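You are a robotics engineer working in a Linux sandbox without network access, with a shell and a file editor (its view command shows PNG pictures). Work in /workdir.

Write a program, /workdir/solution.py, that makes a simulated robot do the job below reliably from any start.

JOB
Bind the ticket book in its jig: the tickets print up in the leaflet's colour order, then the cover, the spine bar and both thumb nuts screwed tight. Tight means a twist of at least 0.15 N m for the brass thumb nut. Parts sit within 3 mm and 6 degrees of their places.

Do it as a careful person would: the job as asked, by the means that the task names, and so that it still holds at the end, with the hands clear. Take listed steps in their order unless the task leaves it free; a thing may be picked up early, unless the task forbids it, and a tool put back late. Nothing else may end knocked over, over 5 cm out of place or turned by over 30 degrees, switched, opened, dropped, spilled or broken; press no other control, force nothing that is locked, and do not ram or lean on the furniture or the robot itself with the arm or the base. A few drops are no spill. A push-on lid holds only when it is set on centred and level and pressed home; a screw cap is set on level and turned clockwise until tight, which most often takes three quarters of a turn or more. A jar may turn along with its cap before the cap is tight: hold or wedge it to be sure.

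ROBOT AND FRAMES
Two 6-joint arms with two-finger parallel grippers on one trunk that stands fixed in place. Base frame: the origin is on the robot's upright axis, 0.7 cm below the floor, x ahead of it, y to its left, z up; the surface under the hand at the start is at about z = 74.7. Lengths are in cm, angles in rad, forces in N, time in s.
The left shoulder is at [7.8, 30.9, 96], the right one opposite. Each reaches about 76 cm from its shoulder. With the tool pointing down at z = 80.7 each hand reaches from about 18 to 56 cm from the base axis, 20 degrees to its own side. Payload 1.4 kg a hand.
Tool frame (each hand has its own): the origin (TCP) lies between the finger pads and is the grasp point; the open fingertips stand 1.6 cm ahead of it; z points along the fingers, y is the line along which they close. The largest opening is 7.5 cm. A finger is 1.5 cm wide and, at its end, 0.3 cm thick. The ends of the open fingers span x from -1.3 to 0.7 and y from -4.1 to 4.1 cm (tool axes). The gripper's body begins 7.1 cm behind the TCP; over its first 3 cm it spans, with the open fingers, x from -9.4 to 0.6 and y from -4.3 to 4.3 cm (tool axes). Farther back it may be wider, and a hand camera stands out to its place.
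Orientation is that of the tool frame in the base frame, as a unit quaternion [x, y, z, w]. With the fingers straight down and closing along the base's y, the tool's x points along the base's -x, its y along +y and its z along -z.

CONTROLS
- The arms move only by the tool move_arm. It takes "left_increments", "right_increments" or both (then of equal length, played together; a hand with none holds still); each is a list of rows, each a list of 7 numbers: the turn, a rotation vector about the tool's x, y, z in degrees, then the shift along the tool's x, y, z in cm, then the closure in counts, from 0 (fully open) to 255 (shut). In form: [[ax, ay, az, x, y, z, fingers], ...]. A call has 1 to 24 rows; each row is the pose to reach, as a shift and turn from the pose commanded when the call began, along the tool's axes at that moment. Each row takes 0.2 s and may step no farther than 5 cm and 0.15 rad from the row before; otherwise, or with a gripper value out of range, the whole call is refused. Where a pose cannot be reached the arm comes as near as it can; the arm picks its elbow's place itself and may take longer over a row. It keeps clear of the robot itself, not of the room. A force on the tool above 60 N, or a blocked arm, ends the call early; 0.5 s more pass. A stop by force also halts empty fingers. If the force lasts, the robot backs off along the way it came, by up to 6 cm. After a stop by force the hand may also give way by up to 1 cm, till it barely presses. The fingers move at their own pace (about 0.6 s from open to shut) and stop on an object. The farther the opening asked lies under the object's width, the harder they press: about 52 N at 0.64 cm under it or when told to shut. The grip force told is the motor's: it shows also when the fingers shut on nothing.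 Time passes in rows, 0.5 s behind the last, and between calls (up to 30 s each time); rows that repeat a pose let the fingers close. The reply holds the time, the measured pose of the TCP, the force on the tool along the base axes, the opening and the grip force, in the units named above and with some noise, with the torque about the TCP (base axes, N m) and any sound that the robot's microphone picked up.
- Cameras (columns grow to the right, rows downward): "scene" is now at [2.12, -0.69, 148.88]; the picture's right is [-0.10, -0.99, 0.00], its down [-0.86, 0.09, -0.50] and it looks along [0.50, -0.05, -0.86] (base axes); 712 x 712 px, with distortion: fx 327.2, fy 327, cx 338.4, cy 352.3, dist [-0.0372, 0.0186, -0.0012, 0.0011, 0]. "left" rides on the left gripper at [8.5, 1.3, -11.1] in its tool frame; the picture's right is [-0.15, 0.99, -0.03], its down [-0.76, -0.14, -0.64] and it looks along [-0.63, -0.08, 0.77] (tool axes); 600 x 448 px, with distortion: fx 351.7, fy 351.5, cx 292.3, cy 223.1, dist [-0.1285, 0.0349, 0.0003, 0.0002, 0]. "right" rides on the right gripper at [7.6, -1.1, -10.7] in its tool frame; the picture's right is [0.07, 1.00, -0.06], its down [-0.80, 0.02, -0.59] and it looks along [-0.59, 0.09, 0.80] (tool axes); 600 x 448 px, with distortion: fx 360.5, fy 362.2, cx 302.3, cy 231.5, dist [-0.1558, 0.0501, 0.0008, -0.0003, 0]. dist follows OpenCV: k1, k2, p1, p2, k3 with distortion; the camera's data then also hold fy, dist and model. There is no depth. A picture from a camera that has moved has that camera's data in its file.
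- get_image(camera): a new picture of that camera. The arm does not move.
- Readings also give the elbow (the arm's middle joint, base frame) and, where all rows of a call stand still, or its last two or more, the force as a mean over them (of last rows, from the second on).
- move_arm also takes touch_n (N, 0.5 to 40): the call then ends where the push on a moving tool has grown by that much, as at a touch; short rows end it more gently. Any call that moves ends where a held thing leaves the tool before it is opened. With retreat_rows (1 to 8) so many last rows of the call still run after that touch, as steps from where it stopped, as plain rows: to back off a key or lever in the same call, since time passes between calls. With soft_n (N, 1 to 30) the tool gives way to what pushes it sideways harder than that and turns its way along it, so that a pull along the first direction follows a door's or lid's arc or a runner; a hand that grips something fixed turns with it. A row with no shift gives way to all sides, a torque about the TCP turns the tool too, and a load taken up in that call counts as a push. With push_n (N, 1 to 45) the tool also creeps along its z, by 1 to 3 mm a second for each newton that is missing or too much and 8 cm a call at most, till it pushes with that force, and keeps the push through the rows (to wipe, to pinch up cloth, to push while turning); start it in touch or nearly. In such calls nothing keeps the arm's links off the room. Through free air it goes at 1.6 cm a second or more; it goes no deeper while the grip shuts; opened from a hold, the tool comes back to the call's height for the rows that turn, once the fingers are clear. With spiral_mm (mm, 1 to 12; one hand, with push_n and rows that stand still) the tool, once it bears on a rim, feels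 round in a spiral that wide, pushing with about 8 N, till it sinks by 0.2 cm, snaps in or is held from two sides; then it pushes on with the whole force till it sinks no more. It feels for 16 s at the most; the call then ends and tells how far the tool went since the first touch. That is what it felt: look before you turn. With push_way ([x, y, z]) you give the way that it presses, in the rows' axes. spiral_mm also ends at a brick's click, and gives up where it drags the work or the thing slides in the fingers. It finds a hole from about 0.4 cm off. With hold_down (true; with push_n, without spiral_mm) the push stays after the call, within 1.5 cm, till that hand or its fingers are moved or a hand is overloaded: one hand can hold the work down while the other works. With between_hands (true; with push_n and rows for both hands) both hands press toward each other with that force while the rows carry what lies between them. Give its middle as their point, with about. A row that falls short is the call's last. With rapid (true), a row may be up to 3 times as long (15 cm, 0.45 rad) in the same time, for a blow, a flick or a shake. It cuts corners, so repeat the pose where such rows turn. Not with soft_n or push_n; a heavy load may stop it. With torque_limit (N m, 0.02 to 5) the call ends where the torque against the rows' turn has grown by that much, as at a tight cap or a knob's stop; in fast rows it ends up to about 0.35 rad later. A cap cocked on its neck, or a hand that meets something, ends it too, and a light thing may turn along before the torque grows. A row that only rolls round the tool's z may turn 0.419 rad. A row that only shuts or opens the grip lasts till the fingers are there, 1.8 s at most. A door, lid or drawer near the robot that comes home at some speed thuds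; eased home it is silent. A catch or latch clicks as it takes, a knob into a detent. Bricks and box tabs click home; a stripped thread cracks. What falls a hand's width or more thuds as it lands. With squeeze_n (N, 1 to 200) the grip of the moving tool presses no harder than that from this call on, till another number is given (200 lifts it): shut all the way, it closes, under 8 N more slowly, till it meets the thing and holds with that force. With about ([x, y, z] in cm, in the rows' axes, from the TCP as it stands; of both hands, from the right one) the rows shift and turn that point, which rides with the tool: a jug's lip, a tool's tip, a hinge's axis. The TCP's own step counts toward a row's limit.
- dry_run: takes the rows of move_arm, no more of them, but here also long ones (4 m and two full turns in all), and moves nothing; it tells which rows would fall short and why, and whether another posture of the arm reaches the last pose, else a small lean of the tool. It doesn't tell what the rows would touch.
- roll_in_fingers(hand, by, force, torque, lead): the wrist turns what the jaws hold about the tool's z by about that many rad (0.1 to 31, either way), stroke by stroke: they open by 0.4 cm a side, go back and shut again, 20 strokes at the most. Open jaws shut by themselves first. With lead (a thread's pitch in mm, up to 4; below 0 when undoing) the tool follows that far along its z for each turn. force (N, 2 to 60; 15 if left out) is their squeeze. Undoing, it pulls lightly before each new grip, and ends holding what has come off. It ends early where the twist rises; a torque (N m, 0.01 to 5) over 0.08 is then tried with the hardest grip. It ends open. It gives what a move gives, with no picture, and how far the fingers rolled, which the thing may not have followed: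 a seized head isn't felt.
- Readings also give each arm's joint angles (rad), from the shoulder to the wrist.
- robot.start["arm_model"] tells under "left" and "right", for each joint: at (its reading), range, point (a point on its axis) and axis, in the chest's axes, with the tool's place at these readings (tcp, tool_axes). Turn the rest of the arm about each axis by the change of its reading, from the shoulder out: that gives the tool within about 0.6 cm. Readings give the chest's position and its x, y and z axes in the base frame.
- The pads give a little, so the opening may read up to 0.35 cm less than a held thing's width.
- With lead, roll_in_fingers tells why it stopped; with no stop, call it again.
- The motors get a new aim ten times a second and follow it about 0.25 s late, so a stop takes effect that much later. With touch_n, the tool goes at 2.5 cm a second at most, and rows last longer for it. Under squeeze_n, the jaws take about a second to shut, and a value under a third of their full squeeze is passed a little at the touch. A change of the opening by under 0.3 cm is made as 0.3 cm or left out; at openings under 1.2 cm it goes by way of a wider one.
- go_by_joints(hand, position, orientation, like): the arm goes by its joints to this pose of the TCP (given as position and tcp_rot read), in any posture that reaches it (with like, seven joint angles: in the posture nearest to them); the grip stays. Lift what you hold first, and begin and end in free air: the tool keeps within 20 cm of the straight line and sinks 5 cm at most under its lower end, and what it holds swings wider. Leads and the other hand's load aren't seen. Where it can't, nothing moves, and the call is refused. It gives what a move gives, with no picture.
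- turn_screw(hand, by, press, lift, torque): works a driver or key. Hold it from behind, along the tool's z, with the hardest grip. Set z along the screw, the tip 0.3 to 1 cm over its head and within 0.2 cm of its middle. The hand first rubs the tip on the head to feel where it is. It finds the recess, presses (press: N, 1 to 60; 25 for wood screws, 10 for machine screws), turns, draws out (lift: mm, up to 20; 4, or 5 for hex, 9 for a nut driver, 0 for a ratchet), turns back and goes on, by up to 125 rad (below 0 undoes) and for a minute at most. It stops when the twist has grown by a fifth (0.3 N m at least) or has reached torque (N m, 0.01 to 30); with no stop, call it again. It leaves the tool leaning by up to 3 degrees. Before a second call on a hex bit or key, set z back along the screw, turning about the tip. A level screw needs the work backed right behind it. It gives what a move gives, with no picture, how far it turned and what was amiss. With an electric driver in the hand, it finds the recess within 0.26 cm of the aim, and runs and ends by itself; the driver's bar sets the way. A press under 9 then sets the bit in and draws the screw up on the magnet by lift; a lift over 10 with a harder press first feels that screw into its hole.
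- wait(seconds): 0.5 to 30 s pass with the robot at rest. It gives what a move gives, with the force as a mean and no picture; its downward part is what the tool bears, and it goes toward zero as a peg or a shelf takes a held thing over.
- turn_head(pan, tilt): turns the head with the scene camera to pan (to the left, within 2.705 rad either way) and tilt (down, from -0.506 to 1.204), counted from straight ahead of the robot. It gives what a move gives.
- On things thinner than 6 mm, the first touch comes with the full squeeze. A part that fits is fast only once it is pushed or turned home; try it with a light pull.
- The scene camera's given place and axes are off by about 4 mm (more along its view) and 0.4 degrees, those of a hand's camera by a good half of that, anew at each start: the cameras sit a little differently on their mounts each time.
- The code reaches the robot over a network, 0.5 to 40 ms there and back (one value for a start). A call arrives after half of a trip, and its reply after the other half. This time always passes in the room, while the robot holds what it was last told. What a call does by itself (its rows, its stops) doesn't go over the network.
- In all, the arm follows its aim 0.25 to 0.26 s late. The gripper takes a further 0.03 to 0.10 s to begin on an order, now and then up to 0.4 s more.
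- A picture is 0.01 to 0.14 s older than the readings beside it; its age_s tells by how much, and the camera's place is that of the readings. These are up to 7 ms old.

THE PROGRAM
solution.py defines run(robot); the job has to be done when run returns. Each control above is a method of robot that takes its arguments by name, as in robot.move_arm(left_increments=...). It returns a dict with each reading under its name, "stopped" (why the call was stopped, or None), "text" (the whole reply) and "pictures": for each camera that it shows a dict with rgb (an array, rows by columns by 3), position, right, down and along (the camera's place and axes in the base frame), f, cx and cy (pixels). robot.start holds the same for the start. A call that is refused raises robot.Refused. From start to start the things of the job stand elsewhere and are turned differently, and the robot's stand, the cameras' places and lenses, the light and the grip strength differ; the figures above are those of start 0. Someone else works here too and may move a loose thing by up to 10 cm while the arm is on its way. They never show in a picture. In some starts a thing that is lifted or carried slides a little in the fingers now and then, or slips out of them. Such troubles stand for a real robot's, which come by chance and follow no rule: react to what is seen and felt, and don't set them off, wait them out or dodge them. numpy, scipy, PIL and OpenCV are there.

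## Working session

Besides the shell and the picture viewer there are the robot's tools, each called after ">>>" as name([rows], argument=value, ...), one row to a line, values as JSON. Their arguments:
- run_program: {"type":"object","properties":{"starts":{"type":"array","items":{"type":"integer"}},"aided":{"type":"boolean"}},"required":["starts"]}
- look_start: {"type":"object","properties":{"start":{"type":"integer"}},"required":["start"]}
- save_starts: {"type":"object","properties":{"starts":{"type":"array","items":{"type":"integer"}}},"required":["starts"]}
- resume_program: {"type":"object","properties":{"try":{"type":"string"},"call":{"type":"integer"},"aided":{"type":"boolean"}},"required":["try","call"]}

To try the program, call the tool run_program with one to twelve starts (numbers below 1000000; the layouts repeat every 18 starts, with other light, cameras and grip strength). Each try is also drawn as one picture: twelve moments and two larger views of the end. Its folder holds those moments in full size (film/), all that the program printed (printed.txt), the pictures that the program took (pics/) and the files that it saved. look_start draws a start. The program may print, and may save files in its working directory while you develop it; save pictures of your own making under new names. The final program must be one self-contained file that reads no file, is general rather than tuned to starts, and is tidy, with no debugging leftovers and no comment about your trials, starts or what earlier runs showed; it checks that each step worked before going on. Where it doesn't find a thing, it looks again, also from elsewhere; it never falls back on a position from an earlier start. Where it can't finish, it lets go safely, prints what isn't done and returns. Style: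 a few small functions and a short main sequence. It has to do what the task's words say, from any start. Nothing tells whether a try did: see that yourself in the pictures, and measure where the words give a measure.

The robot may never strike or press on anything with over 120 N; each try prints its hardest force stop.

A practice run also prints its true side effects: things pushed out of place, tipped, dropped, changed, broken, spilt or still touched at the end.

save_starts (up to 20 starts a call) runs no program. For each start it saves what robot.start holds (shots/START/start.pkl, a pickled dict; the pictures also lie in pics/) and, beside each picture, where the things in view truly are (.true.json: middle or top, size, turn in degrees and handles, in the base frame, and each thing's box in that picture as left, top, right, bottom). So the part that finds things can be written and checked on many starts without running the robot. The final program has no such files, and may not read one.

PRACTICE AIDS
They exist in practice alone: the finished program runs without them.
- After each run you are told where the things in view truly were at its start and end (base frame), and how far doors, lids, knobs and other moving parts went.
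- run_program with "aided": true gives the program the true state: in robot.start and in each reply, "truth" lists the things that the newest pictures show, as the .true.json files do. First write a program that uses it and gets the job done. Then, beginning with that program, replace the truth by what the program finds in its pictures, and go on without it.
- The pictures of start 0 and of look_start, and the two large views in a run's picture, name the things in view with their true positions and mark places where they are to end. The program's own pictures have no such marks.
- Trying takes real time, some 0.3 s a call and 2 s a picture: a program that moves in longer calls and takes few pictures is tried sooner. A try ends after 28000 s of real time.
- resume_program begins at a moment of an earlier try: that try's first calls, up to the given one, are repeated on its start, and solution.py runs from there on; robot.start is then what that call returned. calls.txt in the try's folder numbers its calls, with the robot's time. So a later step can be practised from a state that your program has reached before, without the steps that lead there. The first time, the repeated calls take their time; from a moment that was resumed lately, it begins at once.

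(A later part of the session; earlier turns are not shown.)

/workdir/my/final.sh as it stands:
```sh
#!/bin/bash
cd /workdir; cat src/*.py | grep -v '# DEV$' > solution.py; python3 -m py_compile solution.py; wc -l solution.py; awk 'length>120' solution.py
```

```bash
cd /workdir; cat src/10_camera.py src/20_grid.py src/30_kin.py src/40_board.py | grep -v '# DEV$'
```

```text
# ---------------------------------------------------------------- poses and pictures

def first(items):
    return items[0]


def turn(axis, degrees):
    return cv2.Rodrigues(np.eye(3)["xyz".index(axis)] * np.radians(degrees))[0]


def frame(rotation=np.eye(3), origin=(0, 0, 0)):
    pose = np.eye(4)
    pose[:3, :3], pose[:3, 3] = rotation, origin
    return pose


def inverse(pose):
    return frame(pose[:3, :3].T, -pose[:3, :3].T @ pose[:3, 3])


def apply(pose, points):
    return np.asarray(points, float) @ pose[:3, :3].T + pose[:3, 3]


def nudged(pose, twist):
    """The pose shifted by twist[:3] and turned about its own origin by twist[3:]."""
    return frame(Rot.from_rotvec(twist[3:]).as_matrix() @ pose[:3, :3], pose[:3, 3] + twist[:3])


def shifted(pose, x=0.0, y=0.0, z=0.0):
    return frame(pose[:3, :3], pose[:3, 3] + [x, y, z])


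def yaw_of(pose):
    return np.degrees(np.arctan2(-pose[0, 1], pose[1, 1]))


def tilt_of(pose):
    return np.degrees(np.arccos(min(abs(pose[2, 2]), 1)))


def twist_between(start, goal):
    return np.r_[goal[:3, 3] - start[:3, 3], Rot.from_matrix(goal[:3, :3] @ start[:3, :3].T).as_rotvec()]


def unit(vectors):
    return vectors / np.maximum(np.linalg.norm(vectors, axis=-1, keepdims=True), 1e-9)


def ramp(values, low, high):
    return np.clip((values - low) / (high - low), 0, 1)


def blur(image, sigma):
    return cv2.GaussianBlur(image, (0, 0), sigma)


def sample(image, pixels):
    """Interpolated values of an image at an array of pixels."""
    x = np.clip(pixels[..., 0], 0, image.shape[1] - 1.001)
    y = np.clip(pixels[..., 1], 0, image.shape[0] - 1.001)
    col, row = x.astype(int), y.astype(int)
    a, b = (x - col, y - row) if image.ndim == 2 else ((x - col)[..., None], (y - row)[..., None])
    return ((image[row, col] * (1 - a) + image[row, col + 1] * a) * (1 - b)
            + (image[row + 1, col] * (1 - a) + image[row + 1, col + 1] * a) * b)


class View:
    """A picture with its lens; `read` is the camera's pose as told, `pose` the one to project with."""

    def __init__(self, picture):
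        self.rgb = np.ascontiguousarray(picture["rgb"])
        self.log = np.log(self.rgb.astype(np.float32) + 8)
        self.shade = self.log + 0.12 * ramp(self.rgb.astype(np.float32), 246, 254)  # a full channel is brighter still
        self.lens = np.array([[picture["f"], 0, picture["cx"]],
                              [0, picture.get("fy", picture["f"]), picture["cy"]], [0, 0, 1.0]])
        self.dist = np.array(picture.get("dist", np.zeros(5)), float)
        axes = np.array([picture["right"], picture["down"], picture["along"]], float).T
        self.read = frame(Rot.from_matrix(axes).as_matrix(), picture["position"])
        self.pose = self.read
        self.free = np.ones(self.rgb.shape[:2], bool)

    def project(self, points):
        local = apply(inverse(self.pose), points)
        x, y = np.moveaxis(np.clip(local[..., :2] / np.maximum(local[..., 2:], 1e-3), -3, 3), -1, 0)
        k1, k2, p1, p2, k3 = self.dist
        r = np.minimum(x * x + y * y, 3.0)
        bent = np.stack([x * k + 2 * p1 * x * y + p2 * (r + 2 * x * x),
                         y * k + p1 * (r + 2 * y * y) + 2 * p2 * x * y], -1)
        return bent * self.lens.diagonal()[:2] + self.lens[:2, 2]

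    def rays(self, pixels):
        """Unit rays through pixels, in the camera's own axes."""
        flat = cv2.undistortPointsIter(np.asarray(pixels, float).reshape(-1, 1, 2), self.lens, self.dist,
                                       None, None, (cv2.TERM_CRITERIA_COUNT, 12, 0))[:, 0]
        return unit(np.c_[flat, np.ones(len(flat))])

    def on_level(self, pixels, height):
        rays = self.rays(pixels) @ self.pose[:3, :3].T
        return self.pose[:3, 3] + rays * (height - self.pose[2, 3]) / np.minimum(rays[:, 2:], -1e-3)

    def sees(self, pixels, margin=2):
        rows, cols = self.free.shape
        inside = np.all((pixels >= margin) & (pixels <= [cols - 1 - margin, rows - 1 - margin]), -1)
        return inside & self.free[np.clip(pixels[..., 1], 0, rows - 1).astype(int),
                                  np.clip(pixels[..., 0], 0, cols - 1).astype(int)]

    def from_above(self, image, centre, reach, step, height):
        """An image redrawn as a map of a level plane; also its points and which of them are seen."""
        axes = [c + np.arange(-round(r / step), round(r / step) + 1) * step for c, r in zip(centre, reach)]
        xs, ys = np.meshgrid(*axes, indexing="ij")
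        points = np.stack([xs, ys, np.full_like(xs, height)], -1)
        pixels = self.project(points)
        return cv2.remap(image, pixels.astype(np.float32), None, cv2.INTER_LINEAR), points, self.sees(pixels)


def chroma(log_rgb):
    return log_rgb - log_rgb.mean(-1, keepdims=True)


# ---------------------------------------------------------------- a hand camera's pose from the board's grid

def board_pixels(view):
    """Which pixels show the bare board, and the board's colour."""
    rows, cols = view.free.shape
    coarse = np.stack(np.meshgrid(np.arange(4, cols, 8), np.arange(4, rows, 8)), -1).reshape(-1, 2)
    spots = view.on_level(coarse, 0)
    coarse = coarse[np.all(abs(spots[:, :2]) < BOARD / 2, 1) & view.sees(coarse)]
    if len(coarse) < 100:
        return np.zeros((rows, cols), bool), np.zeros(3)
    smooth = blur(view.log, 2.0)
    colours = smooth[coarse[:, 1], coarse[:, 0]]
    tints = chroma(colours)
    near = np.linalg.norm(tints[::5, None] - tints, axis=2) < 0.06
    colour = np.median(colours[near[near.sum(1).argmax()]], 0)
    bare = (np.linalg.norm(chroma(smooth - colour), axis=2) < 0.14) & view.free
    return cv2.erode(bare.astype(np.uint8), np.ones((5, 5))) > 0, colour


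def line_points(view, bare):
    """Points on thin bright lines: their pixels, the lines' directions there and their strengths."""
    grey = blur(view.log.mean(2), 1.2)
    gx, gy = cv2.Sobel(grey, -1, 1, 0) / 8, cv2.Sobel(grey, -1, 0, 1) / 8
    xx, xy, yy = (cv2.Sobel(grey, -1, *order) / 4 for order in ((2, 0), (1, 1), (0, 2)))
    angle = 0.5 * np.arctan2(-2 * xy, yy - xx)
    bend = np.hypot((xx - yy) / 2, xy) - (xx + yy) / 2
    offset = (gx * np.cos(angle) + gy * np.sin(angle)) / np.maximum(bend, 1e-6)
    a, b, c = (blur(product * bare, 2.5) for product in (gx * gx - gy * gy, 2 * gx * gy, gx * gx + gy * gy))
    across = 0.5 * np.arctan2(b, a)
    good = bare & (abs(offset) < 0.55) & (np.hypot(a, b) > 0.45 * c) & (np.cos(2 * (angle - across)) > 0.8)
    good[:4] = good[-4:] = good[:, :4] = good[:, -4:] = False
    row, col = np.nonzero(good & (bend > 2.0 * np.median(abs(bend[bare]))))
    angle, across = angle[row, col], across[row, col]
    pixels = np.c_[col, row] + offset[row, col, None] * np.c_[np.cos(angle), np.sin(angle)]
    return pixels, np.c_[-np.sin(across), np.cos(across)], bend[row, col]


def grid_rotation(rotation, normals):
    """Turns the camera till the lines run along the board's axes; tells which coordinate each line marks."""
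    for width in (0.2, 0.15, 0.1, 0.1, 0.07, 0.07, 0.05, 0.05, 0.05):
        turned = normals @ rotation.T
        marks = abs(turned[:, :2]).argmax(1)
        along = np.eye(3)[1 - marks]
        error = (turned * along).sum(1)
        weight = 1 / (1 + (error / width) ** 2)
        step = np.linalg.lstsq(np.cross(turned, along) * weight[:, None], -error * weight, rcond=None)[0]
        rotation = Rot.from_rotvec(step).as_matrix() @ rotation
    return rotation, marks, abs(error) < 0.15


def grid_offsets(pose, rays, marks):
    """For each line point: its place on the board, its angle off the nearest line, that angle's gradient."""
    rays = rays @ pose[:3, :3].T
    spots = pose[:3, 3] - rays * pose[2, 3] / rays[:, 2:]
    across, along = np.eye(3)[marks], np.eye(3)[1 - marks]
    to_line = spots + across * (np.round(spots) - spots) - pose[:3, 3]
    normals = unit(np.cross(to_line, along))
    gradient = np.c_[normals / np.linalg.norm(to_line, axis=1, keepdims=True), np.cross(rays, normals)]
    return spots, (normals * rays).sum(1), gradient


def grid_phase(pose, rays, marks):
    """The camera's height and its place within a cell, from the richest patch of lines."""
    rays = rays @ pose[:3, :3].T
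    slopes = -rays[:, :2] / rays[:, 2:]
    near = np.linalg.norm(slopes[::25, None] - slopes, axis=2) * pose[2, 3] < 6
    richest = np.minimum(near @ (marks * 1.0), near @ (1.0 - marks)).argmax()
    heights = pose[2, 3] * np.linspace(0.8, 1.25, 180)
    waves = np.array([np.exp(2j * np.pi * np.outer(heights, slopes[near[richest] & (marks == k), k])).sum(1)
                      for k in (0, 1)])
    best = abs(waves).sum(0).argmax()
    place = -np.angle(waves[:, best]) / (2 * np.pi)
    place += np.round(pose[:2, 3] - place)
    distance = np.linalg.norm(slopes - slopes[25 * richest], axis=1) * heights[best]
    return frame(pose[:3, :3], [*place, heights[best]]), distance


def heavy_line_scores(spots, marks, strength):
    """For each axis, how well each of the five possible shifts puts the heavy lines where they are printed."""
    scores = np.zeros((2, 5))
    for k in (0, 1):
        index, level = np.round(spots[marks == k, k]).astype(int), np.log(strength[marks == k])
        for shift in range(5):
            heavy = (index + shift) % 5 == 0
            scores[k, shift] = (level[heavy] - level.mean()).sum() / (heavy.sum() + 20)
    return scores


def locate_on_grid(view, doubt):
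    """Corrects view.pose, a guess good to about `doubt` cells, by the grid; tells whether that worked."""
    view.bare, view.board_colour = board_pixels(view)
    if view.bare.sum() < 5000:
        return False
    pixels, ways, strength = line_points(view, view.bare)
    if len(pixels) < 300:
        return False
    rays = view.rays(pixels)
    steep = rays @ view.pose[2, :3] < -0.5
    if steep.sum() < 300:
        return False
    normals = unit(np.cross(rays, view.rays(pixels + ways)))[steep]
    rotation, marks, aligned = grid_rotation(view.pose[:3, :3], normals)
    rays, marks, strength = rays[steep][aligned], marks[aligned], strength[steep][aligned]
    if min(marks.sum(), (1 - marks).sum()) < 60:
        return False
    pose, distance = grid_phase(frame(rotation, view.pose[:3, 3]), rays, marks)
    for radius, width in ((6, 2), (6, 1.5), (8, 1.5), (11, 1.5), (15, 1.5), (20, 1), (40, 1), (40, 0.7), (40, 0.7)):
        spots, error, gradient = grid_offsets(pose, rays, marks)
        weight = (distance < radius) / (1 + (error * view.lens[0, 0] / width) ** 2)
        pose = nudged(pose, np.linalg.lstsq(gradient * weight[:, None], -error * weight, rcond=None)[0])
    hits = abs(error) * view.lens[0, 0] < 0.8
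    if hits.mean() < 0.7 or min(marks[hits].sum(), (1 - marks[hits]).sum()) < 50:
        return False
    scores = heavy_line_scores(spots[hits], marks[hits], strength[hits])
    shifts = np.arange(-3, 4)
    for k in (0, 1):
        cost = ((pose[k, 3] + shifts - view.pose[k, 3]) / doubt) ** 2 - 40 * scores[k, shifts % 5]
        pose[k, 3] += shifts[cost.argmin()]
    view.pose = pose
    return True


# ---------------------------------------------------------------- the arms' geometry

def forward(side, q, with_jacobian=False):
    """The tool's pose for the joint angles q: swing, shoulder, elbow, wrist pitch, wrist yaw, roll."""
    rotation, point, columns = np.eye(3), ARM_BASE * [1, side, 1], []
    for angle, axis, link in zip(q, (2, 1, 1, 1, 0, 2), ARM_LINKS):
        columns.append((point, rotation[:, axis]))
        rotation = rotation @ cv2.Rodrigues(np.eye(3)[axis] * angle)[0]
        point = point + rotation @ link
    pose = frame(rotation @ DOWN, point)
    if not with_jacobian:
        return pose
    points, axes = np.array(columns).transpose(1, 0, 2)
    return pose, np.c_[np.cross(axes, point - points), axes].T


def backward(side, pose):
    """Joint angles for a tool pose, and how many cm of reach are left there."""
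    rotation = pose[:3, :3] @ DOWN
    wrist = pose[:3, 3] - rotation @ ARM_LINKS[5] - ARM_BASE * [1, side, 1]
    swing = np.arctan2(wrist[1], wrist[0])
    rest = cv2.Rodrigues(np.array([0, 0, -swing]))[0] @ rotation
    pitch, yaw, roll = np.arctan2(rest[0, 2], rest[2, 2]), -np.arcsin(rest[1, 2]), np.arctan2(*rest[1, :2])
    out = np.hypot(*wrist[:2]) - ARM_LINKS[0, 0] - ARM_LINKS[3, 2] * np.sin(pitch)
    up = wrist[2] - ARM_LINKS[3, 2] * np.cos(pitch)
    upper, fore, span = ARM_LINKS[1, 2], np.linalg.norm(ARM_LINKS[2]), np.hypot(out, up)
    bend = np.arccos(np.clip((span ** 2 - upper ** 2 - fore ** 2) / (2 * upper * fore), -1, 1))
    shoulder = np.arctan2(out, up) - np.arctan2(fore * np.sin(bend), upper + fore * np.cos(bend))
    elbow = bend - np.arctan2(ARM_LINKS[2, 0], ARM_LINKS[2, 2])
    return np.array([swing, shoulder, elbow, pitch - shoulder - elbow, yaw, roll]), upper + fore - span


def read_joints(reply, hand, side):
    """The joint readings, sharpened by the finer readings of the tool's pose."""
    told = reply[hand + "_joint angles"]
    q = (np.delete(told, 2) - np.array([0, 0, 1, 1, 1, 0]) * np.pi / 2) * [-side, 1, 1, 1, side, side]
    pose, jacobian = forward(side, q, True)
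    read = frame(Rot.from_quat(reply[hand + "_tcp_rot"]).as_matrix(), reply[hand + "_position"])
    weight = np.array([0.06, 0.06, 0.06, 0.8, 0.8, 0.8])
    system = np.r_[jacobian * weight[:, None], np.eye(6)]
    return q + np.linalg.lstsq(system, np.r_[twist_between(pose, read) * weight, np.zeros(6)], rcond=None)[0]


# ---------------------------------------------------------------- the board

class Board:
    """The board's frame, counted in cells of its grid: x away from the robot, y to the left, z up from its top."""

    def __init__(self, x, y, z, yaw, cell):
        self.values = np.array([x, y, z, yaw, cell])
        self.pose, self.cell = frame(turn("z", yaw), (x, y, z)), cell

    def from_base(self, pose):
        local = inverse(self.pose) @ pose
        return frame(local[:3, :3], local[:3, 3] / self.cell)

    def to_base(self, pose):
        return self.pose @ frame(pose[:3, :3], pose[:3, 3] * self.cell)


def floor_under(points):
    return np.where(np.all(abs(points[..., :2]) < BOARD / 2 + 0.3, axis=-1), 0.0, TABLE_TOP)


def in_jig(place):
    return bool(np.all(abs(place[:2] - JIG) < [4, 7]))


def best_on_lattice(score, centre, reach, counts, rounds):
    """The best of a lattice of candidates, which is laid ever finer round the best so far."""
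    centre, reach, counts = np.array(centre, float), np.array(reach, float), np.array(counts)
    for _ in range(rounds):
        axes = [c + r * np.linspace(-1, 1, n) for c, r, n in zip(centre, reach, counts)]
        lattice = np.stack(np.meshgrid(*axes), -1).reshape(-1, len(axes))
        scores = np.concatenate([score(batch) for batch in np.array_split(lattice, len(lattice) // 2000 + 1)])
        centre, reach, counts = lattice[scores.argmax()], 2.6 * reach / np.maximum(counts - 1, 5), np.minimum(counts, 7)
    return centre, scores.max()


def find_board(view):
    """Finds the grey board on the wooden table in a scene picture, or None."""
    view.pose = view.read
    warmth, _, _ = view.from_above(view.log[..., 0] - view.log[..., 2], (50, 0), (60, 100), 0.25, BOARD_HEIGHT)
    t = np.linspace(-0.95, 0.95, 12)
    rim = np.concatenate([np.c_[np.full(12, s), t][:, ::flip] for flip in (1, -1) for s in (1, -1)])
    outward = np.trunc(rim) @ [1, 1j]
    rim = rim * BOARD / 2 @ [1, 1j]

    def contrast(candidates, gap):
        x, y, yaw, cell = candidates.T[..., None]
        outer, inner = (4 * (x + 10 + 1j * (y + 100) + np.exp(1j * np.radians(yaw)) * (rim * cell + g * outward))
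                        for g in (gap, -gap))
        outer, inner = (sample(warmth, np.stack([z.imag, z.real], -1)) for z in (outer, inner))
        return np.clip(outer - inner, -0.1, 0.45).mean(1)

    rough, _ = best_on_lattice(lambda c: contrast(c, 2.2), (45, 0, 0, 0.96), (18, 26, 24, 0.04), (19, 27, 17, 3), 2)
    (x, y, yaw, cell), score = best_on_lattice(lambda c: contrast(c, 0.5), rough, (1.6, 2, 2, 0.04), (9,) * 4, 3)
    return Board(x, y, BOARD_HEIGHT, yaw, cell) if score > 0.15 else None
```

```bash
cd /workdir; my/final.sh; grep -n "dev\b\|dev_\|DEV\|truth" solution.py; python3 -m pyflakes solution.py 2>&1 | head; cp solution.py my/final_036.py; rm -rf src_036; cp -r src src_036; df -h /workdir | tail -1; du -sh runs
```

```text
1727 solution.py
python3.13: No module named pyflakes
/dev/vda        252G   11G   71G  13% /
8.6G	runs
```

>>> run_program(starts=[55,56,58,59,60,61,62,63,64,65,66,67])

```text
start 55: the program ran to its end; ended at 1382 s after 1032 calls; force stops 0; side effects: none; picture: runs/036_start55/film.png
truly, at the start (base frame, cm): red gift ticket middle [31.0, -19.8, 76.3], turned 78.0 degrees; orange gift ticket middle [40.8, -35.6, 76.3], turned -95.0 degrees; yellow gift ticket middle [47.8, 24.7, 76.3], turned -74.0 degrees; green gift ticket middle [29.8, -34.6, 76.3], turned -85.0 degrees; blue gift ticket middle [35.4, 26.1, 76.3], turned -98.0 degrees; purple gift ticket middle [46.1, 10.1, 76.3], turned 96.0 degrees; pink gift ticket middle [34.2, 11.7, 76.3], turned 83.0 degrees; ticket book cover middle [42.9, -21.1, 76.3], turned -90.0 degrees; spine bar middle [22.4, -22.2, 75.8], turned -112.0 degrees; brass thumb nut middle [53.1, 2.5, 75.9], turned 91.0 degrees; brass thumb nut middle [51.5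, -8.0, 75.9], turned -148.0 degrees; grey project board middle [36.9, -4.8, 75.6], turned -96.0 degrees; ticket book back middle [41.7, -5.3, 77.8], turned -96.0 degrees
truly, at the end (base frame, cm): red gift ticket middle [41.8, -5.2, 76.5], turned -96.0 degrees; orange gift ticket middle [41.7, -5.2, 76.7], turned -96.0 degrees; yellow gift ticket middle [41.8, -5.2, 76.9], turned -96.0 degrees; green gift ticket middle [41.7, -5.2, 77.1], turned -96.0 degrees; blue gift ticket middle [41.7, -5.2, 77.3], turned -96.0 degrees; purple gift ticket middle [41.7, -5.2, 77.5], turned -96.0 degrees; pink gift ticket middle [41.7, -5.2, 77.7], turned -96.0 degrees; ticket book cover middle [41.7, -5.3, 77.9], turned -96.0 degrees; spine bar middle [43.6, -5.4, 78.4], turned -96.0 degrees; brass thumb nut middle [44.0, -1.9, 79.3], turned 78.0 degrees; brass thumb nut middle [43.2, -8.9, 79.3], turned -45.0 degrees; grey project board middle [36.9, -4.7, 75.6], turned -96.0 degrees; ticket book back middle [41.8, -5.2, 77.8], turned -96.0 degrees

start 56: the program ran to its end; ended at 1590 s after 1260 calls; force stops 0; side effects: none; picture: runs/036_start56/film.png
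truly, at the start (base frame, cm): red gift ticket middle [38.2, -22.6, 76.5], turned -90.0 degrees; orange gift ticket middle [39.1, -8.7, 76.5], turned 88.0 degrees; yellow gift ticket middle [54.1, 20.4, 76.5], turned 91.0 degrees; green gift ticket middle [50.7, -9.9, 76.5], turned -102.0 degrees; blue gift ticket middle [48.9, -23.6, 76.5], turned 99.0 degrees; purple gift ticket middle [43.9, 36.7, 76.5], turned -115.0 degrees; pink gift ticket middle [55.6, 35.5, 76.5], turned -102.0 degrees; ticket book cover middle [42.6, 21.9, 76.5], turned -89.0 degrees; spine bar middle [55.6, -11.3, 76.0], turned 76.0 degrees; brass thumb nut middle [39.3, 39.7, 76.1], turned 95.0 degrees; brass thumb nut middle [29.3, -28.6, 76.1], turned 120.0 degrees; grey project board middle [45.2, 6.2, 75.9], turned -96.0 degrees; ticket book back middle [50.0, 5.7, 78.0], turned -96.0 degrees
truly, at the end (base frame, cm): red gift ticket middle [50.0, 5.8, 76.7], turned -97.0 degrees; orange gift ticket middle [50.0, 5.8, 76.9], turned -97.0 degrees; yellow gift ticket middle [50.0, 5.8, 77.1], turned -97.0 degrees; green gift ticket middle [50.0, 5.8, 77.3], turned -96.0 degrees; blue gift ticket middle [50.0, 5.8, 77.5], turned -96.0 degrees; purple gift ticket middle [50.0, 5.8, 77.7], turned -96.0 degrees; pink gift ticket middle [50.0, 5.8, 77.8], turned -96.0 degrees; ticket book cover middle [50.0, 5.8, 78.1], turned -96.0 degrees; spine bar middle [51.8, 5.6, 78.5], turned 84.0 degrees; brass thumb nut middle [52.2, 9.0, 79.4], turned -140.0 degrees; brass thumb nut middle [51.4, 2.1, 79.4], turned -13.0 degrees
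Trying again: the blue doesn't lie as it did.

start 58: the program ran to its end; ended at 1903 s after 1441 calls; force stops 0; side effects: none; picture: runs/036_start58/film.png
truly, at the start (base frame, cm): red gift ticket middle [52.0, 6.8, 75.4], turned 72.0 degrees; orange gift ticket middle [41.9, 22.2, 75.4], turned 74.0 degrees; yellow gift ticket middle [52.9, 21.3, 75.4], turned 103.0 degrees; green gift ticket middle [48.9, -25.4, 75.4], turned -91.0 degrees; blue gift ticket middle [40.6, 7.2, 75.4], turned -92.0 degrees; purple gift ticket middle [35.7, -38.7, 75.4], turned -92.0 degrees; pink gift ticket middle [36.9, -23.3, 75.4], turned -106.0 degrees; ticket book cover middle [47.9, -39.8, 75.4], turned -99.0 degrees; spine bar middle [55.6, -26.4, 74.9], turned -87.0 degrees; brass thumb nut middle [45.3, 5.5, 75.0], turned -42.0 degrees; brass thumb nut middle [30.1, -17.0, 75.0], turned 81.0 degrees; grey project board middle [43.1, -8.5, 74.7], turned -96.0 degrees; ticket book back middle [48.0, -9.0, 77.0], turned -96.0 degrees
truly, at the end (base frame, cm): red gift ticket middle [48.1, -9.0, 75.6], turned 84.0 degrees; orange gift ticket middle [48.0, -9.0, 75.8], turned -97.0 degrees; yellow gift ticket middle [48.0, -9.0, 76.0], turned -96.0 degrees; green gift ticket middle [48.1, -9.0, 76.2], turned -96.0 degrees; blue gift ticket middle [48.0, -9.0, 76.4], turned -97.0 degrees; purple gift ticket middle [48.0, -9.0, 76.6], turned -97.0 degrees; pink gift ticket middle [48.0, -9.0, 76.8], turned -97.0 degrees; ticket book cover middle [48.1, -9.0, 77.0], turned -96.0 degrees; spine bar middle [49.9, -9.2, 77.5], turned -96.0 degrees; brass thumb nut middle [50.3, -5.7, 78.4], turned -96.0 degrees; brass thumb nut middle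 [49.5, -12.7, 78.4], turned 100.0 degrees
Trying again: stopped in row 8 (right hand): the held thing left the tool; the commanded pose is now the measured one.
Trying again: the red isn't between the fingers.
Trying again: stopped in row 9 (right hand): the held thing left the tool; the commanded pose is now the measured one.
Trying again: stopped in row 2 (right hand): the held thing left the tool; the commanded pose is now the measured one.
Trying again: stopped in row 9 (right hand): the held thing left the tool; the commanded pose is now the measured one.
Trying again: stopped in row 5 (right hand): the held thing left the tool; the commanded pose is now the measured one.
Trying again: the bar doesn't lie as it did.

start 59: the program ran to its end; ended at 1252 s after 957 calls; force stops 0; side effects: none; picture: runs/036_start59/film.png
truly, at the start (base frame, cm): red gift ticket middle [48.2, 22.1, 76.0], turned 75.0 degrees; orange gift ticket middle [36.2, 22.1, 76.0], turned -114.0 degrees; yellow gift ticket middle [46.5, -38.8, 76.0], turned 52.0 degrees; green gift ticket middle [47.2, 7.5, 76.0], turned -116.0 degrees; blue gift ticket middle [46.8, -24.2, 76.0], turned 62.0 degrees; purple gift ticket middle [35.8, 7.4, 76.0], turned 78.0 degrees; pink gift ticket middle [34.8, -23.0, 76.0], turned 119.0 degrees; ticket book cover middle [34.3, -38.2, 76.0], turned 63.0 degrees; spine bar middle [26.9, 11.1, 75.5], turned -53.0 degrees; brass thumb nut middle [54.3, 12.4, 75.6], turned -61.0 degrees; brass thumb nut middle [28.9, 3.3, 75.6], turned -39.0 degrees; ticket book back middle [44.8, -8.1, 77.5], turned -91.0 degrees; grey project board middle [39.9, -8.0, 75.4], turned -91.0 degrees; pack of backing boards middle [55.8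, 59.8, 75.0], turned -4.0 degrees; ticket book leaflet middle [69.8, -0.8, 87.4], turned -95.0 degrees
truly, at the end (base frame, cm): red gift ticket middle [44.8, -8.1, 76.2], turned -92.0 degrees; orange gift ticket middle [44.7, -8.1, 76.4], turned -92.0 degrees; yellow gift ticket middle [44.8, -8.1, 76.6], turned -92.0 degrees; green gift ticket middle [44.8, -8.0, 76.8], turned -93.0 degrees; blue gift ticket middle [44.8, -8.0, 77.0], turned -93.0 degrees; purple gift ticket middle [44.8, -8.0, 77.2], turned -93.0 degrees; pink gift ticket middle [44.8, -8.0, 77.4], turned -93.0 degrees; ticket book cover middle [44.8, -8.0, 77.6], turned -93.0 degrees; spine bar middle [46.6, -8.1, 78.1], turned -92.0 degrees; brass thumb nut middle [46.7, -4.6, 79.0], turned 84.0 degrees; brass thumb nut middle [46.5, -11.6, 79.0], turned 99.0 degrees; grey project board middle [39.9, -8.0, 75.4], turned -91.0 degrees; ticket book back middle [44.8, -8.1, 77.5], turned -92.0 degrees
Trying again: stopped in row 10 (left hand): the held thing left the tool; the commanded pose is now the measured one.

start 60: the program ran to its end; ended at 1566 s after 1225 calls; force stops 0; side effects: none; picture: runs/036_start60/film.png
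truly, at the start (base frame, cm): red gift ticket middle [54.9, 35.4, 76.6], turned 85.0 degrees; orange gift ticket middle [42.7, 19.9, 76.6], turned 81.0 degrees; yellow gift ticket middle [45.0, -26.2, 76.7], turned 109.0 degrees; green gift ticket middle [44.2, -11.3, 76.7], turned 96.0 degrees; blue gift ticket middle [42.7, 34.3, 76.7], turned -105.0 degrees; purple gift ticket middle [56.8, -26.5, 76.7], turned -102.0 degrees; pink gift ticket middle [55.2, 20.5, 76.7], turned 69.0 degrees; ticket book cover middle [55.7, -10.9, 76.7], turned -107.0 degrees; spine bar middle [35.0, -8.0, 76.2], turned 97.0 degrees; brass thumb nut middle [48.3, -20.3, 76.3], turned -12.0 degrees; brass thumb nut middle [37.7, -25.2, 76.3], turned -167.0 degrees; grey project board middle [48.1, 4.3, 76.0], turned -88.0 degrees; ticket book back middle [53.1, 4.4, 78.2], turned -88.0 degrees
truly, at the end (base frame, cm): red gift ticket middle [53.1, 4.4, 76.9], turned -89.0 degrees; orange gift ticket middle [53.1, 4.4, 77.1], turned -89.0 degrees; yellow gift ticket middle [53.1, 4.4, 77.3], turned -89.0 degrees; green gift ticket middle [53.1, 4.4, 77.5], turned -89.0 degrees; blue gift ticket middle [53.1, 4.4, 77.7], turned -89.0 degrees; purple gift ticket middle [53.0, 4.4, 77.9], turned -89.0 degrees; pink gift ticket middle [53.0, 4.4, 78.1], turned -89.0 degrees; ticket book cover middle [53.0, 4.5, 78.3], turned -89.0 degrees; spine bar middle [54.9, 4.4, 78.8], turned 92.0 degrees; brass thumb nut middle [54.8, 8.0, 79.7], turned -23.0 degrees; brass thumb nut middle [55.0, 0.9, 79.7], turned 130.0 degrees
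Trying again: the yellow doesn't lie as it did.

start 61: the program ran to its end; ended at 1378 s after 1078 calls; force stops 0; side effects: none; picture: runs/036_start61/film.png
truly, at the start (base frame, cm): red gift ticket middle [42.5, -3.6, 74.8], turned 126.0 degrees; orange gift ticket middle [43.7, -18.5, 74.8], turned 104.0 degrees; yellow gift ticket middle [41.2, 25.8, 74.8], turned -66.0 degrees; green gift ticket middle [54.4, -3.9, 74.8], turned 95.0 degrees; blue gift ticket middle [55.1, -17.6, 74.8], turned -91.0 degrees; purple gift ticket middle [40.7, 39.9, 74.8], turned 98.0 degrees; pink gift ticket middle [51.8, 40.8, 74.8], turned 108.0 degrees; ticket book cover middle [52.6, 27.2, 74.9], turned 111.0 degrees; spine bar middle [60.3, 21.9, 74.4], turned -86.0 degrees; brass thumb nut middle [33.3, -12.4, 74.5], turned -58.0 degrees; brass thumb nut middle [61.0, 9.1, 74.5], turned -82.0 degrees; grey project board middle [46.4, 11.3, 74.2], turned -87.0 degrees; ticket book back middle [51.1, 11.5, 76.3], turned -87.0 degrees
truly, at the end (base frame, cm): red gift ticket middle [51.1, 11.6, 75.1], turned -88.0 degrees; orange gift ticket middle [51.1, 11.5, 75.2], turned -88.0 degrees; yellow gift ticket middle [51.1, 11.5, 75.4], turned -88.0 degrees; green gift ticket middle [51.1, 11.5, 75.6], turned -88.0 degrees; blue gift ticket middle [51.1, 11.5, 75.8], turned -87.0 degrees; purple gift ticket middle [51.1, 11.5, 76.0], turned -87.0 degrees; pink gift ticket middle [51.2, 11.5, 76.2], turned -87.0 degrees; ticket book cover middle [51.1, 11.5, 76.4], turned -87.0 degrees; spine bar middle [52.9, 11.7, 76.9], turned -87.0 degrees; brass thumb nut middle [53.0, 8.2, 77.7], turned -58.0 degrees; brass thumb nut middle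 [52.8, 15.0, 77.7], turned -91.0 degrees; grey project board middle [46.4, 11.3, 74.2], turned -87.0 degrees

start 62: the program ran to its end; ended at 1667 s after 1213 calls; force stops 0; side effects: none; picture: runs/036_start62/film.png
truly, at the start (base frame, cm): red gift ticket middle [48.3, 30.5, 74.8], turned -104.0 degrees; orange gift ticket middle [37.8, 14.7, 74.8], turned -110.0 degrees; yellow gift ticket middle [36.7, 29.6, 74.8], turned -73.0 degrees; green gift ticket middle [50.9, -14.6, 74.8], turned -72.0 degrees; blue gift ticket middle [39.8, -15.2, 74.8], turned -101.0 degrees; purple gift ticket middle [49.6, 16.2, 74.8], turned 99.0 degrees; pink gift ticket middle [40.3, -30.1, 74.8], turned 73.0 degrees; ticket book cover middle [51.4, -29.6, 74.9], turned -91.0 degrees; spine bar middle [26.3, 5.6, 74.1], turned -69.0 degrees; brass thumb nut middle [29.4, 21.9, 74.4], turned -158.0 degrees; brass thumb nut middle [56.5, -13.0, 74.4], turned 50.0 degrees; grey project board middle [43.0, 0.1, 74.2], turned -87.0 degrees; ticket book back middle [47.8, 0.3, 76.4], turned -87.0 degrees
truly, at the end (base frame, cm): red gift ticket middle [47.7, 0.4, 75.1], turned -87.0 degrees; orange gift ticket middle [47.8, 0.3, 75.3], turned -88.0 degrees; yellow gift ticket middle [47.8, 0.4, 75.4], turned -88.0 degrees; green gift ticket middle [47.8, 0.3, 75.6], turned -87.0 degrees; blue gift ticket middle [47.8, 0.3, 75.8], turned -88.0 degrees; purple gift ticket middle [47.8, 0.3, 76.0], turned -88.0 degrees; pink gift ticket middle [47.8, 0.3, 76.2], turned -88.0 degrees; ticket book cover middle [47.8, 0.3, 76.4], turned -88.0 degrees; spine bar middle [49.6, 0.4, 76.9], turned 92.0 degrees; brass thumb nut middle [49.7,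 -3.0, 77.8], turned 144.0 degrees; brass thumb nut middle [49.4, 3.9, 77.8], turned 28.0 degrees

start 63: the program ran to its end; ended at 1589 s after 1236 calls; force stops 0; side effects: none; picture: runs/036_start63/film.png
truly, at the start (base frame, cm): red gift ticket middle [46.9, -14.6, 76.2], turned -81.0 degrees; orange gift ticket middle [36.2, 16.0, 76.2], turned 110.0 degrees; yellow gift ticket middle [35.5, -28.6, 76.2], turned -83.0 degrees; green gift ticket middle [36.6, 30.0, 76.2], turned -125.0 degrees; blue gift ticket middle [48.4, 29.5, 76.2], turned 65.0 degrees; purple gift ticket middle [35.8, -14.4, 76.2], turned 101.0 degrees; pink gift ticket middle [47.1, -28.7, 76.2], turned -85.0 degrees; ticket book cover middle [48.4, 15.3, 76.2], turned 114.0 degrees; spine bar middle [35.0, 1.1, 75.7], turned 68.0 degrees; brass thumb nut middle [26.9, -1.8, 75.8], turned 122.0 degrees; brass thumb nut middle [24.8, 4.6, 75.2], turned 61.0 degrees; grey project board middle [40.7, 0.6, 75.5], turned -91.0 degrees; ticket book back middle [45.4, 0.5, 77.7], turned -91.0 degrees
truly, at the end (base frame, cm): red gift ticket middle [45.4, 0.5, 76.4], turned -91.0 degrees; orange gift ticket middle [45.3, 0.5, 76.6], turned -91.0 degrees; yellow gift ticket middle [45.4, 0.5, 76.8], turned -91.0 degrees; green gift ticket middle [45.4, 0.5, 76.9], turned -91.0 degrees; blue gift ticket middle [45.4, 0.5, 77.1], turned -91.0 degrees; purple gift ticket middle [45.4, 0.5, 77.3], turned -91.0 degrees; pink gift ticket middle [45.4, 0.5, 77.5], turned -91.0 degrees; ticket book cover middle [45.4, 0.5, 77.7], turned -91.0 degrees; spine bar middle [47.2, 0.6, 78.2], turned 89.0 degrees; brass thumb nut middle [47.1, -2.9, 79.0], turned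 61.0 degrees; brass thumb nut middle [47.2, 3.9, 79.0], turned 44.0 degrees
Trying again: the cover can't be lined up with the posts.

start 64: the program ran to its end; ended at 1396 s after 1057 calls; force stops 0; side effects: none; picture: runs/036_start64/film.png
truly, at the start (base frame, cm): red gift ticket middle [43.5, 42.1, 76.5], turned 68.0 degrees; orange gift ticket middle [37.6, -2.5, 76.5], turned 118.0 degrees; yellow gift ticket middle [45.0, 28.5, 76.5], turned 112.0 degrees; green gift ticket middle [48.0, -0.9, 76.5], turned 94.0 degrees; blue gift ticket middle [39.2, -16.5, 76.5], turned 119.0 degrees; purple gift ticket middle [49.3, -14.8, 76.5], turned -105.0 degrees; pink gift ticket middle [32.4, 41.0, 76.5], turned 95.0 degrees; ticket book cover middle [34.7, 26.9, 76.5], turned 81.0 degrees; spine bar middle [32.3, 12.0, 76.0], turned 80.0 degrees; brass thumb nut middle [32.2, -8.8, 76.1], turned 170.0 degrees; brass thumb nut middle [36.1, 16.8, 76.1], turned -40.0 degrees; grey project board middle [40.0, 12.9, 75.9], turned -84.0 degrees; ticket book back middle [44.5, 13.4, 78.0], turned -84.0 degrees
truly, at the end (base frame, cm): red gift ticket middle [44.6, 13.4, 76.7], turned -84.0 degrees; orange gift ticket middle [44.5, 13.4, 76.9], turned -84.0 degrees; yellow gift ticket middle [44.6, 13.4, 77.1], turned -85.0 degrees; green gift ticket middle [44.6, 13.4, 77.2], turned -84.0 degrees; blue gift ticket middle [44.6, 13.4, 77.4], turned -84.0 degrees; purple gift ticket middle [44.6, 13.4, 77.6], turned -84.0 degrees; pink gift ticket middle [44.5, 13.4, 77.8], turned -84.0 degrees; ticket book cover middle [44.6, 13.4, 78.0], turned -84.0 degrees; spine bar middle [46.3, 13.6, 78.5], turned 96.0 degrees; brass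 thumb nut middle [46.6, 10.3, 79.3], turned 22.0 degrees; brass thumb nut middle [46.0, 16.9, 79.3], turned -122.0 degrees; grey project board middle [40.0, 12.9, 75.9], turned -84.0 degrees; ticket book back middle [44.5, 13.4, 77.9], turned -84.0 degrees

start 65: the program ran to its end; ended at 1795 s after 1365 calls; force stops 0; side effects: none; picture: runs/036_start65/film.png
truly, at the start (base frame, cm): red gift ticket middle [43.1, -40.1, 75.9], turned -116.0 degrees; orange gift ticket middle [44.5, -26.2, 75.9], turned 85.0 degrees; yellow gift ticket middle [55.5, -26.7, 75.9], turned 85.0 degrees; green gift ticket middle [48.0, 19.9, 75.9], turned -81.0 degrees; blue gift ticket middle [46.6, 5.9, 75.9], turned 79.0 degrees; purple gift ticket middle [59.5, 18.7, 75.9], turned 72.0 degrees; pink gift ticket middle [54.5, -41.4, 75.9], turned 113.0 degrees; ticket book cover middle [58.6, 4.7, 76.0], turned 87.0 degrees; spine bar middle [36.7, -23.6, 75.4], turned 84.0 degrees; brass thumb nut middle [50.4, -1.2, 75.5], turned -125.0 degrees; brass thumb nut middle [65.6, -6.2, 75.5], turned -76.0 degrees; grey project board middle [49.9, -10.5, 75.3], turned -95.0 degrees; ticket book back middle [54.8, -10.9, 77.5], turned -95.0 degrees
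truly, at the end (base frame, cm): red gift ticket middle [54.7, -11.0, 76.2], turned -95.0 degrees; orange gift ticket middle [54.8, -11.0, 76.4], turned -95.0 degrees; yellow gift ticket middle [54.8, -10.9, 76.5], turned -95.0 degrees; green gift ticket middle [54.8, -11.0, 76.7], turned -95.0 degrees; blue gift ticket middle [54.7, -11.0, 76.9], turned -95.0 degrees; purple gift ticket middle [54.7, -11.0, 77.1], turned -95.0 degrees; pink gift ticket middle [54.8, -10.9, 77.3], turned -95.0 degrees; ticket book cover middle [54.8, -10.9, 77.5], turned -95.0 degrees; spine bar middle [56.6, -11.1, 78.0], turned -95.0 degrees; brass thumb nut middle [56.3, -14.6, 78.9], turned 0.0 degrees; brass thumb nut middle [56.9, -7.6, 78.9], turned 33.0 degrees
Trying again: the green doesn't lie as it did.
Trying again: stopped in row 21 (right hand): the held thing left the tool; the commanded pose is now the measured one.
Trying again: stopped in row 15 (right hand): the held thing left the tool; the commanded pose is now the measured one.

start 66: the program ran to its end; ended at 762 s after 638 calls; force stops 0; side effects: none; picture: runs/036_start66/film.png
truly, at the start (base frame, cm): red gift ticket middle [37.2, -17.0, 76.0], turned -82.0 degrees; orange gift ticket middle [44.7, 41.9, 76.0], turned -89.0 degrees; yellow gift ticket middle [33.3, 41.1, 76.0], turned -92.0 degrees; green gift ticket middle [36.8, -3.1, 76.0], turned -51.0 degrees; blue gift ticket middle [48.8, -16.5, 76.0], turned -68.0 degrees; purple gift ticket middle [45.9, 27.3, 76.0], turned 102.0 degrees; pink gift ticket middle [34.4, 26.4, 76.0], turned 122.0 degrees; ticket book cover middle [48.4, -2.3, 76.1], turned 97.0 degrees; spine bar middle [33.0, 10.4, 75.6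], turned -94.0 degrees; brass thumb nut middle [51.8, 24.1, 75.7], turned -54.0 degrees; brass thumb nut middle [26.3, 8.1, 75.7], turned 106.0 degrees; grey project board middle [39.9, 12.3, 75.4], turned -86.0 degrees; ticket book back middle [44.6, 12.6, 77.5], turned -86.0 degrees
truly, at the end (base frame, cm): red gift ticket middle [44.5, 12.6, 76.3], turned -86.0 degrees; orange gift ticket middle [44.6, 12.6, 76.5], turned -86.0 degrees; yellow gift ticket middle [44.6, 12.6, 76.6], turned -86.0 degrees; green gift ticket middle [44.5, 12.6, 76.8], turned -86.0 degrees; blue gift ticket middle [34.0, 0.6, 75.9], turned 34.0 degrees; purple gift ticket middle [45.9, 27.3, 76.0], turned 102.0 degrees; pink gift ticket middle [34.4, 26.4, 76.0], turned 122.0 degrees; ticket book cover middle [48.4, -2.3, 76.1], turned 97.0 degrees; spine bar middle [33.0, 10.4, 75.6], turned -94.0 degrees; brass thumb nut middle [51.8, 24.1, 75.7], turned -54.0 degrees; brass thumb nut middle [26.3, 8.1, 75.7], turned 106.0 degrees; grey project board middle [39.9, 12.3, 75.4], turned -86.0 degrees; ticket book back middle [44.5, 12.6, 77.5], turned -86.0 degrees
Stopped: the blue can't be fitted. Not done: blue, purple, pink, cover, bar, nut, nut.

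start 67: the program ran to its end; ended at 1442 s after 1069 calls; force stops 0; side effects: none; picture: runs/036_start67/film.png
truly, at the start (base frame, cm): red gift ticket middle [54.7, 24.3, 75.3], turned -109.0 degrees; orange gift ticket middle [35.7, -34.8, 75.3], turned 81.0 degrees; yellow gift ticket middle [49.5, -21.7, 75.3], turned 85.0 degrees; green gift ticket middle [47.5, -37.0, 75.3], turned -82.0 degrees; blue gift ticket middle [43.3, 25.9, 75.3], turned -94.0 degrees; purple gift ticket middle [53.5, 9.6, 75.3], turned 96.0 degrees; pink gift ticket middle [37.8, -20.5, 75.3], turned 105.0 degrees; ticket book cover middle [41.3, 10.9, 75.4], turned -97.0 degrees; spine bar middle [61.1, 4.9, 74.8], turned -87.0 degrees; brass thumb nut middle [31.3, 8.0, 74.9], turned -162.0 degrees; brass thumb nut middle [35.8, -12.8, 74.9], turned -134.0 degrees; grey project board middle [44.0, -5.4, 74.7], turned -97.0 degrees; ticket book back middle [48.9, -6.0, 76.9], turned -97.0 degrees
truly, at the end (base frame, cm): red gift ticket middle [49.0, -6.0, 75.6], turned -97.0 degrees; orange gift ticket middle [48.9, -6.0, 75.8], turned -97.0 degrees; yellow gift ticket middle [49.0, -5.9, 76.0], turned -97.0 degrees; green gift ticket middle [48.9, -6.0, 76.2], turned -97.0 degrees; blue gift ticket middle [48.9, -5.9, 76.4], turned -98.0 degrees; purple gift ticket middle [48.9, -6.0, 76.6], turned -97.0 degrees; pink gift ticket middle [48.9, -6.0, 76.7], turned -97.0 degrees; ticket book cover middle [48.9, -6.0, 77.0], turned -97.0 degrees; spine bar middle [50.8, -6.2, 77.5], turned 83.0 degrees; brass thumb nut middle [50.3, -9.8, 78.4], turned 100.0 degrees; brass thumb nut middle [51.2, -2.7, 78.4], turned -98.0 degrees
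```

```bash
cd /workdir; cat my/see.py; ls runs/036_start58/pics | grep -v json | head -70 | tr '\n' ' '; ls runs/036_start66/pics | grep -v json | tail -90 | tr '\n' ' '
```

```text
from dev import *
run=[os.path.basename(r) for r in sorted(glob.glob(f'/workdir/runs/{sys.argv[1]}*'))][0]; calls=list(map(int,sys.argv[2:]))
out=[]
for v in load(run,calls):
    im=np.ascontiguousarray(v.rgb[...,::-1]).copy()
    for n,P in v.r['marks']:
        p=mkpart(n); pts=np.r_[circle(24)*.87,circle(12)*.87-[0,0,1]] if n=='nut' else p.rim
        for x,y in v.project(apply(P,pts)): cv2.circle(im,(int(round(x)),int(round(y))),1,(255,255,0),-1)
    for x,y in v.project(POSTS): cv2.drawMarker(im,(int(round(x)),int(round(y))),(255,0,255),cv2.MARKER_CROSS,7)
    cv2.putText(im,str(v.r['call']),(5,20),0,.7,(0,255,0),2); out.append(im)
c=2 if len(out)<=4 else 3
while len(out)%c: out.append(out[0]*0)
cv2.imwrite('/workdir/my/m.png',np.vstack([np.hstack(out[i:i+c]) for i in range(0,len(out),c)]))
000_left.png 000_right.png 000_scene.png 006_scene.png 010_left.png 015_left.png 019_left.png 024_left.png 029_left.png 036_right.png 041_right.png 045_right.png 050_right.png 055_right.png 058_scene.png 061_left.png 066_left.png 070_left.png 076_left.png 078_left.png 088_left.png 099_right.png 1000_right.png 1002_right.png 1004_right.png 1006_right.png 1008_right.png 1010_right.png 1012_right.png 1017_right.png 1020_scene.png 1024_right.png 1027_right.png 1031_right.png 1033_right.png 1035_right.png 1037_right.png 1042_right.png 1045_right.png 1047_right.png 1048_right.png 104_right.png 1050_right.png 1052_right.png 1054_right.png 1056_right.png 1058_right.png 1060_right.png 1062_right.png 1063_right.png 1065_right.png 106_right.png 1071_right.png 1079_right.png 1090_right.png 1098_right.png 110_right.png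 1110_right.png 1121_right.png 1130_right.png 1141_right.png 1149_right.png 1158_right.png 1168_right.png 116_right.png 1179_right.png 1190_right.png 1199_right.png 1208_right.png 1218_right.png 262_left.png 264_left.png 270_left.png 273_scene.png 277_right.png 284_left.png 286_left.png 291_left.png 293_left.png 299_left.png 302_left.png 303_left.png 305_left.png 307_left.png 309_left.png 315_left.png 318_scene.png 321_right.png 325_right.png 327_right.png 335_right.png 337_right.png 343_right.png 350_right.png 351_right.png 352_right.png 354_right.png 356_right.png 358_right.png 360_right.png 362_right.png 364_right.png 366_right.png 372_right.png 379_left.png 382_left.png 386_left.png 389_left.png 393_left.png 402_left.png 405_left.png 408_left.png 411_left.png 415_left.png 417_left.png 423_left.png 425_left.png 430_left.png 443_left.png 449_right.png 453_right.png 458_right.png 460_right.png 465_right.png 476_left.png 482_right.png 484_right.png 489_right.png 494_right.png 499_right.png 513_left.png 519_right.png 522_right.png 531_right.png 533_right.png 539_right.png 548_left.png 555_right.png 557_right.png 563_right.png 565_right.png 570_right.png 583_left.png 589_right.png 592_right.png 597_right.png 599_right.png 605_right.png 618_left.png 624_right.png 630_right.png 635_right.png 638_right.png 643_right.png 657_left.png 663_right.png 665_right.png 668_right.png 674_right.png 679_right.png 
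```

```bash
cd /workdir; cat > my/mon.py <<'EOF'
# usage: mon.py RUN cols scale calls... (or a-b ranges): montage of raw pics -> my/m.png
import sys,glob,cv2,numpy as np,os
run,cols,sc=sys.argv[1],int(sys.argv[2]),float(sys.argv[3])
F=sorted((int(os.path.basename(f).split('_')[0]),f) for f in glob.glob(f'/workdir/runs/{run}/pics/*.png'))
out=[]
for a in sys.argv[4:]:
    lo,hi=(map(int,a.split('-')) if '-' in a else (int(a),int(a)))
    for n,f in F:
        if lo<=n<=hi:
            im=cv2.imread(f)
            if 'scene' in f: im=im[100:548,56:656]
            im=cv2.resize(im,None,fx=sc,fy=sc,interpolation=cv2.INTER_AREA); cv2.putText(im,str(n),(4,16),0,.55,(0,255,0),2); out.append(im)
while len(out)%cols: out.append(out[0]*0)
cv2.imwrite('/workdir/my/m.png',np.vstack([np.hstack(out[i:i+cols]) for i in range(0,len(out),cols)]))
EOF
python3 my/mon.py 036_start66 5 0.5 372-476; cp my/m.png my/m66.png; python3 my/mon.py 036_start58 6 0.42 58-200
```

```text
(no output)
```

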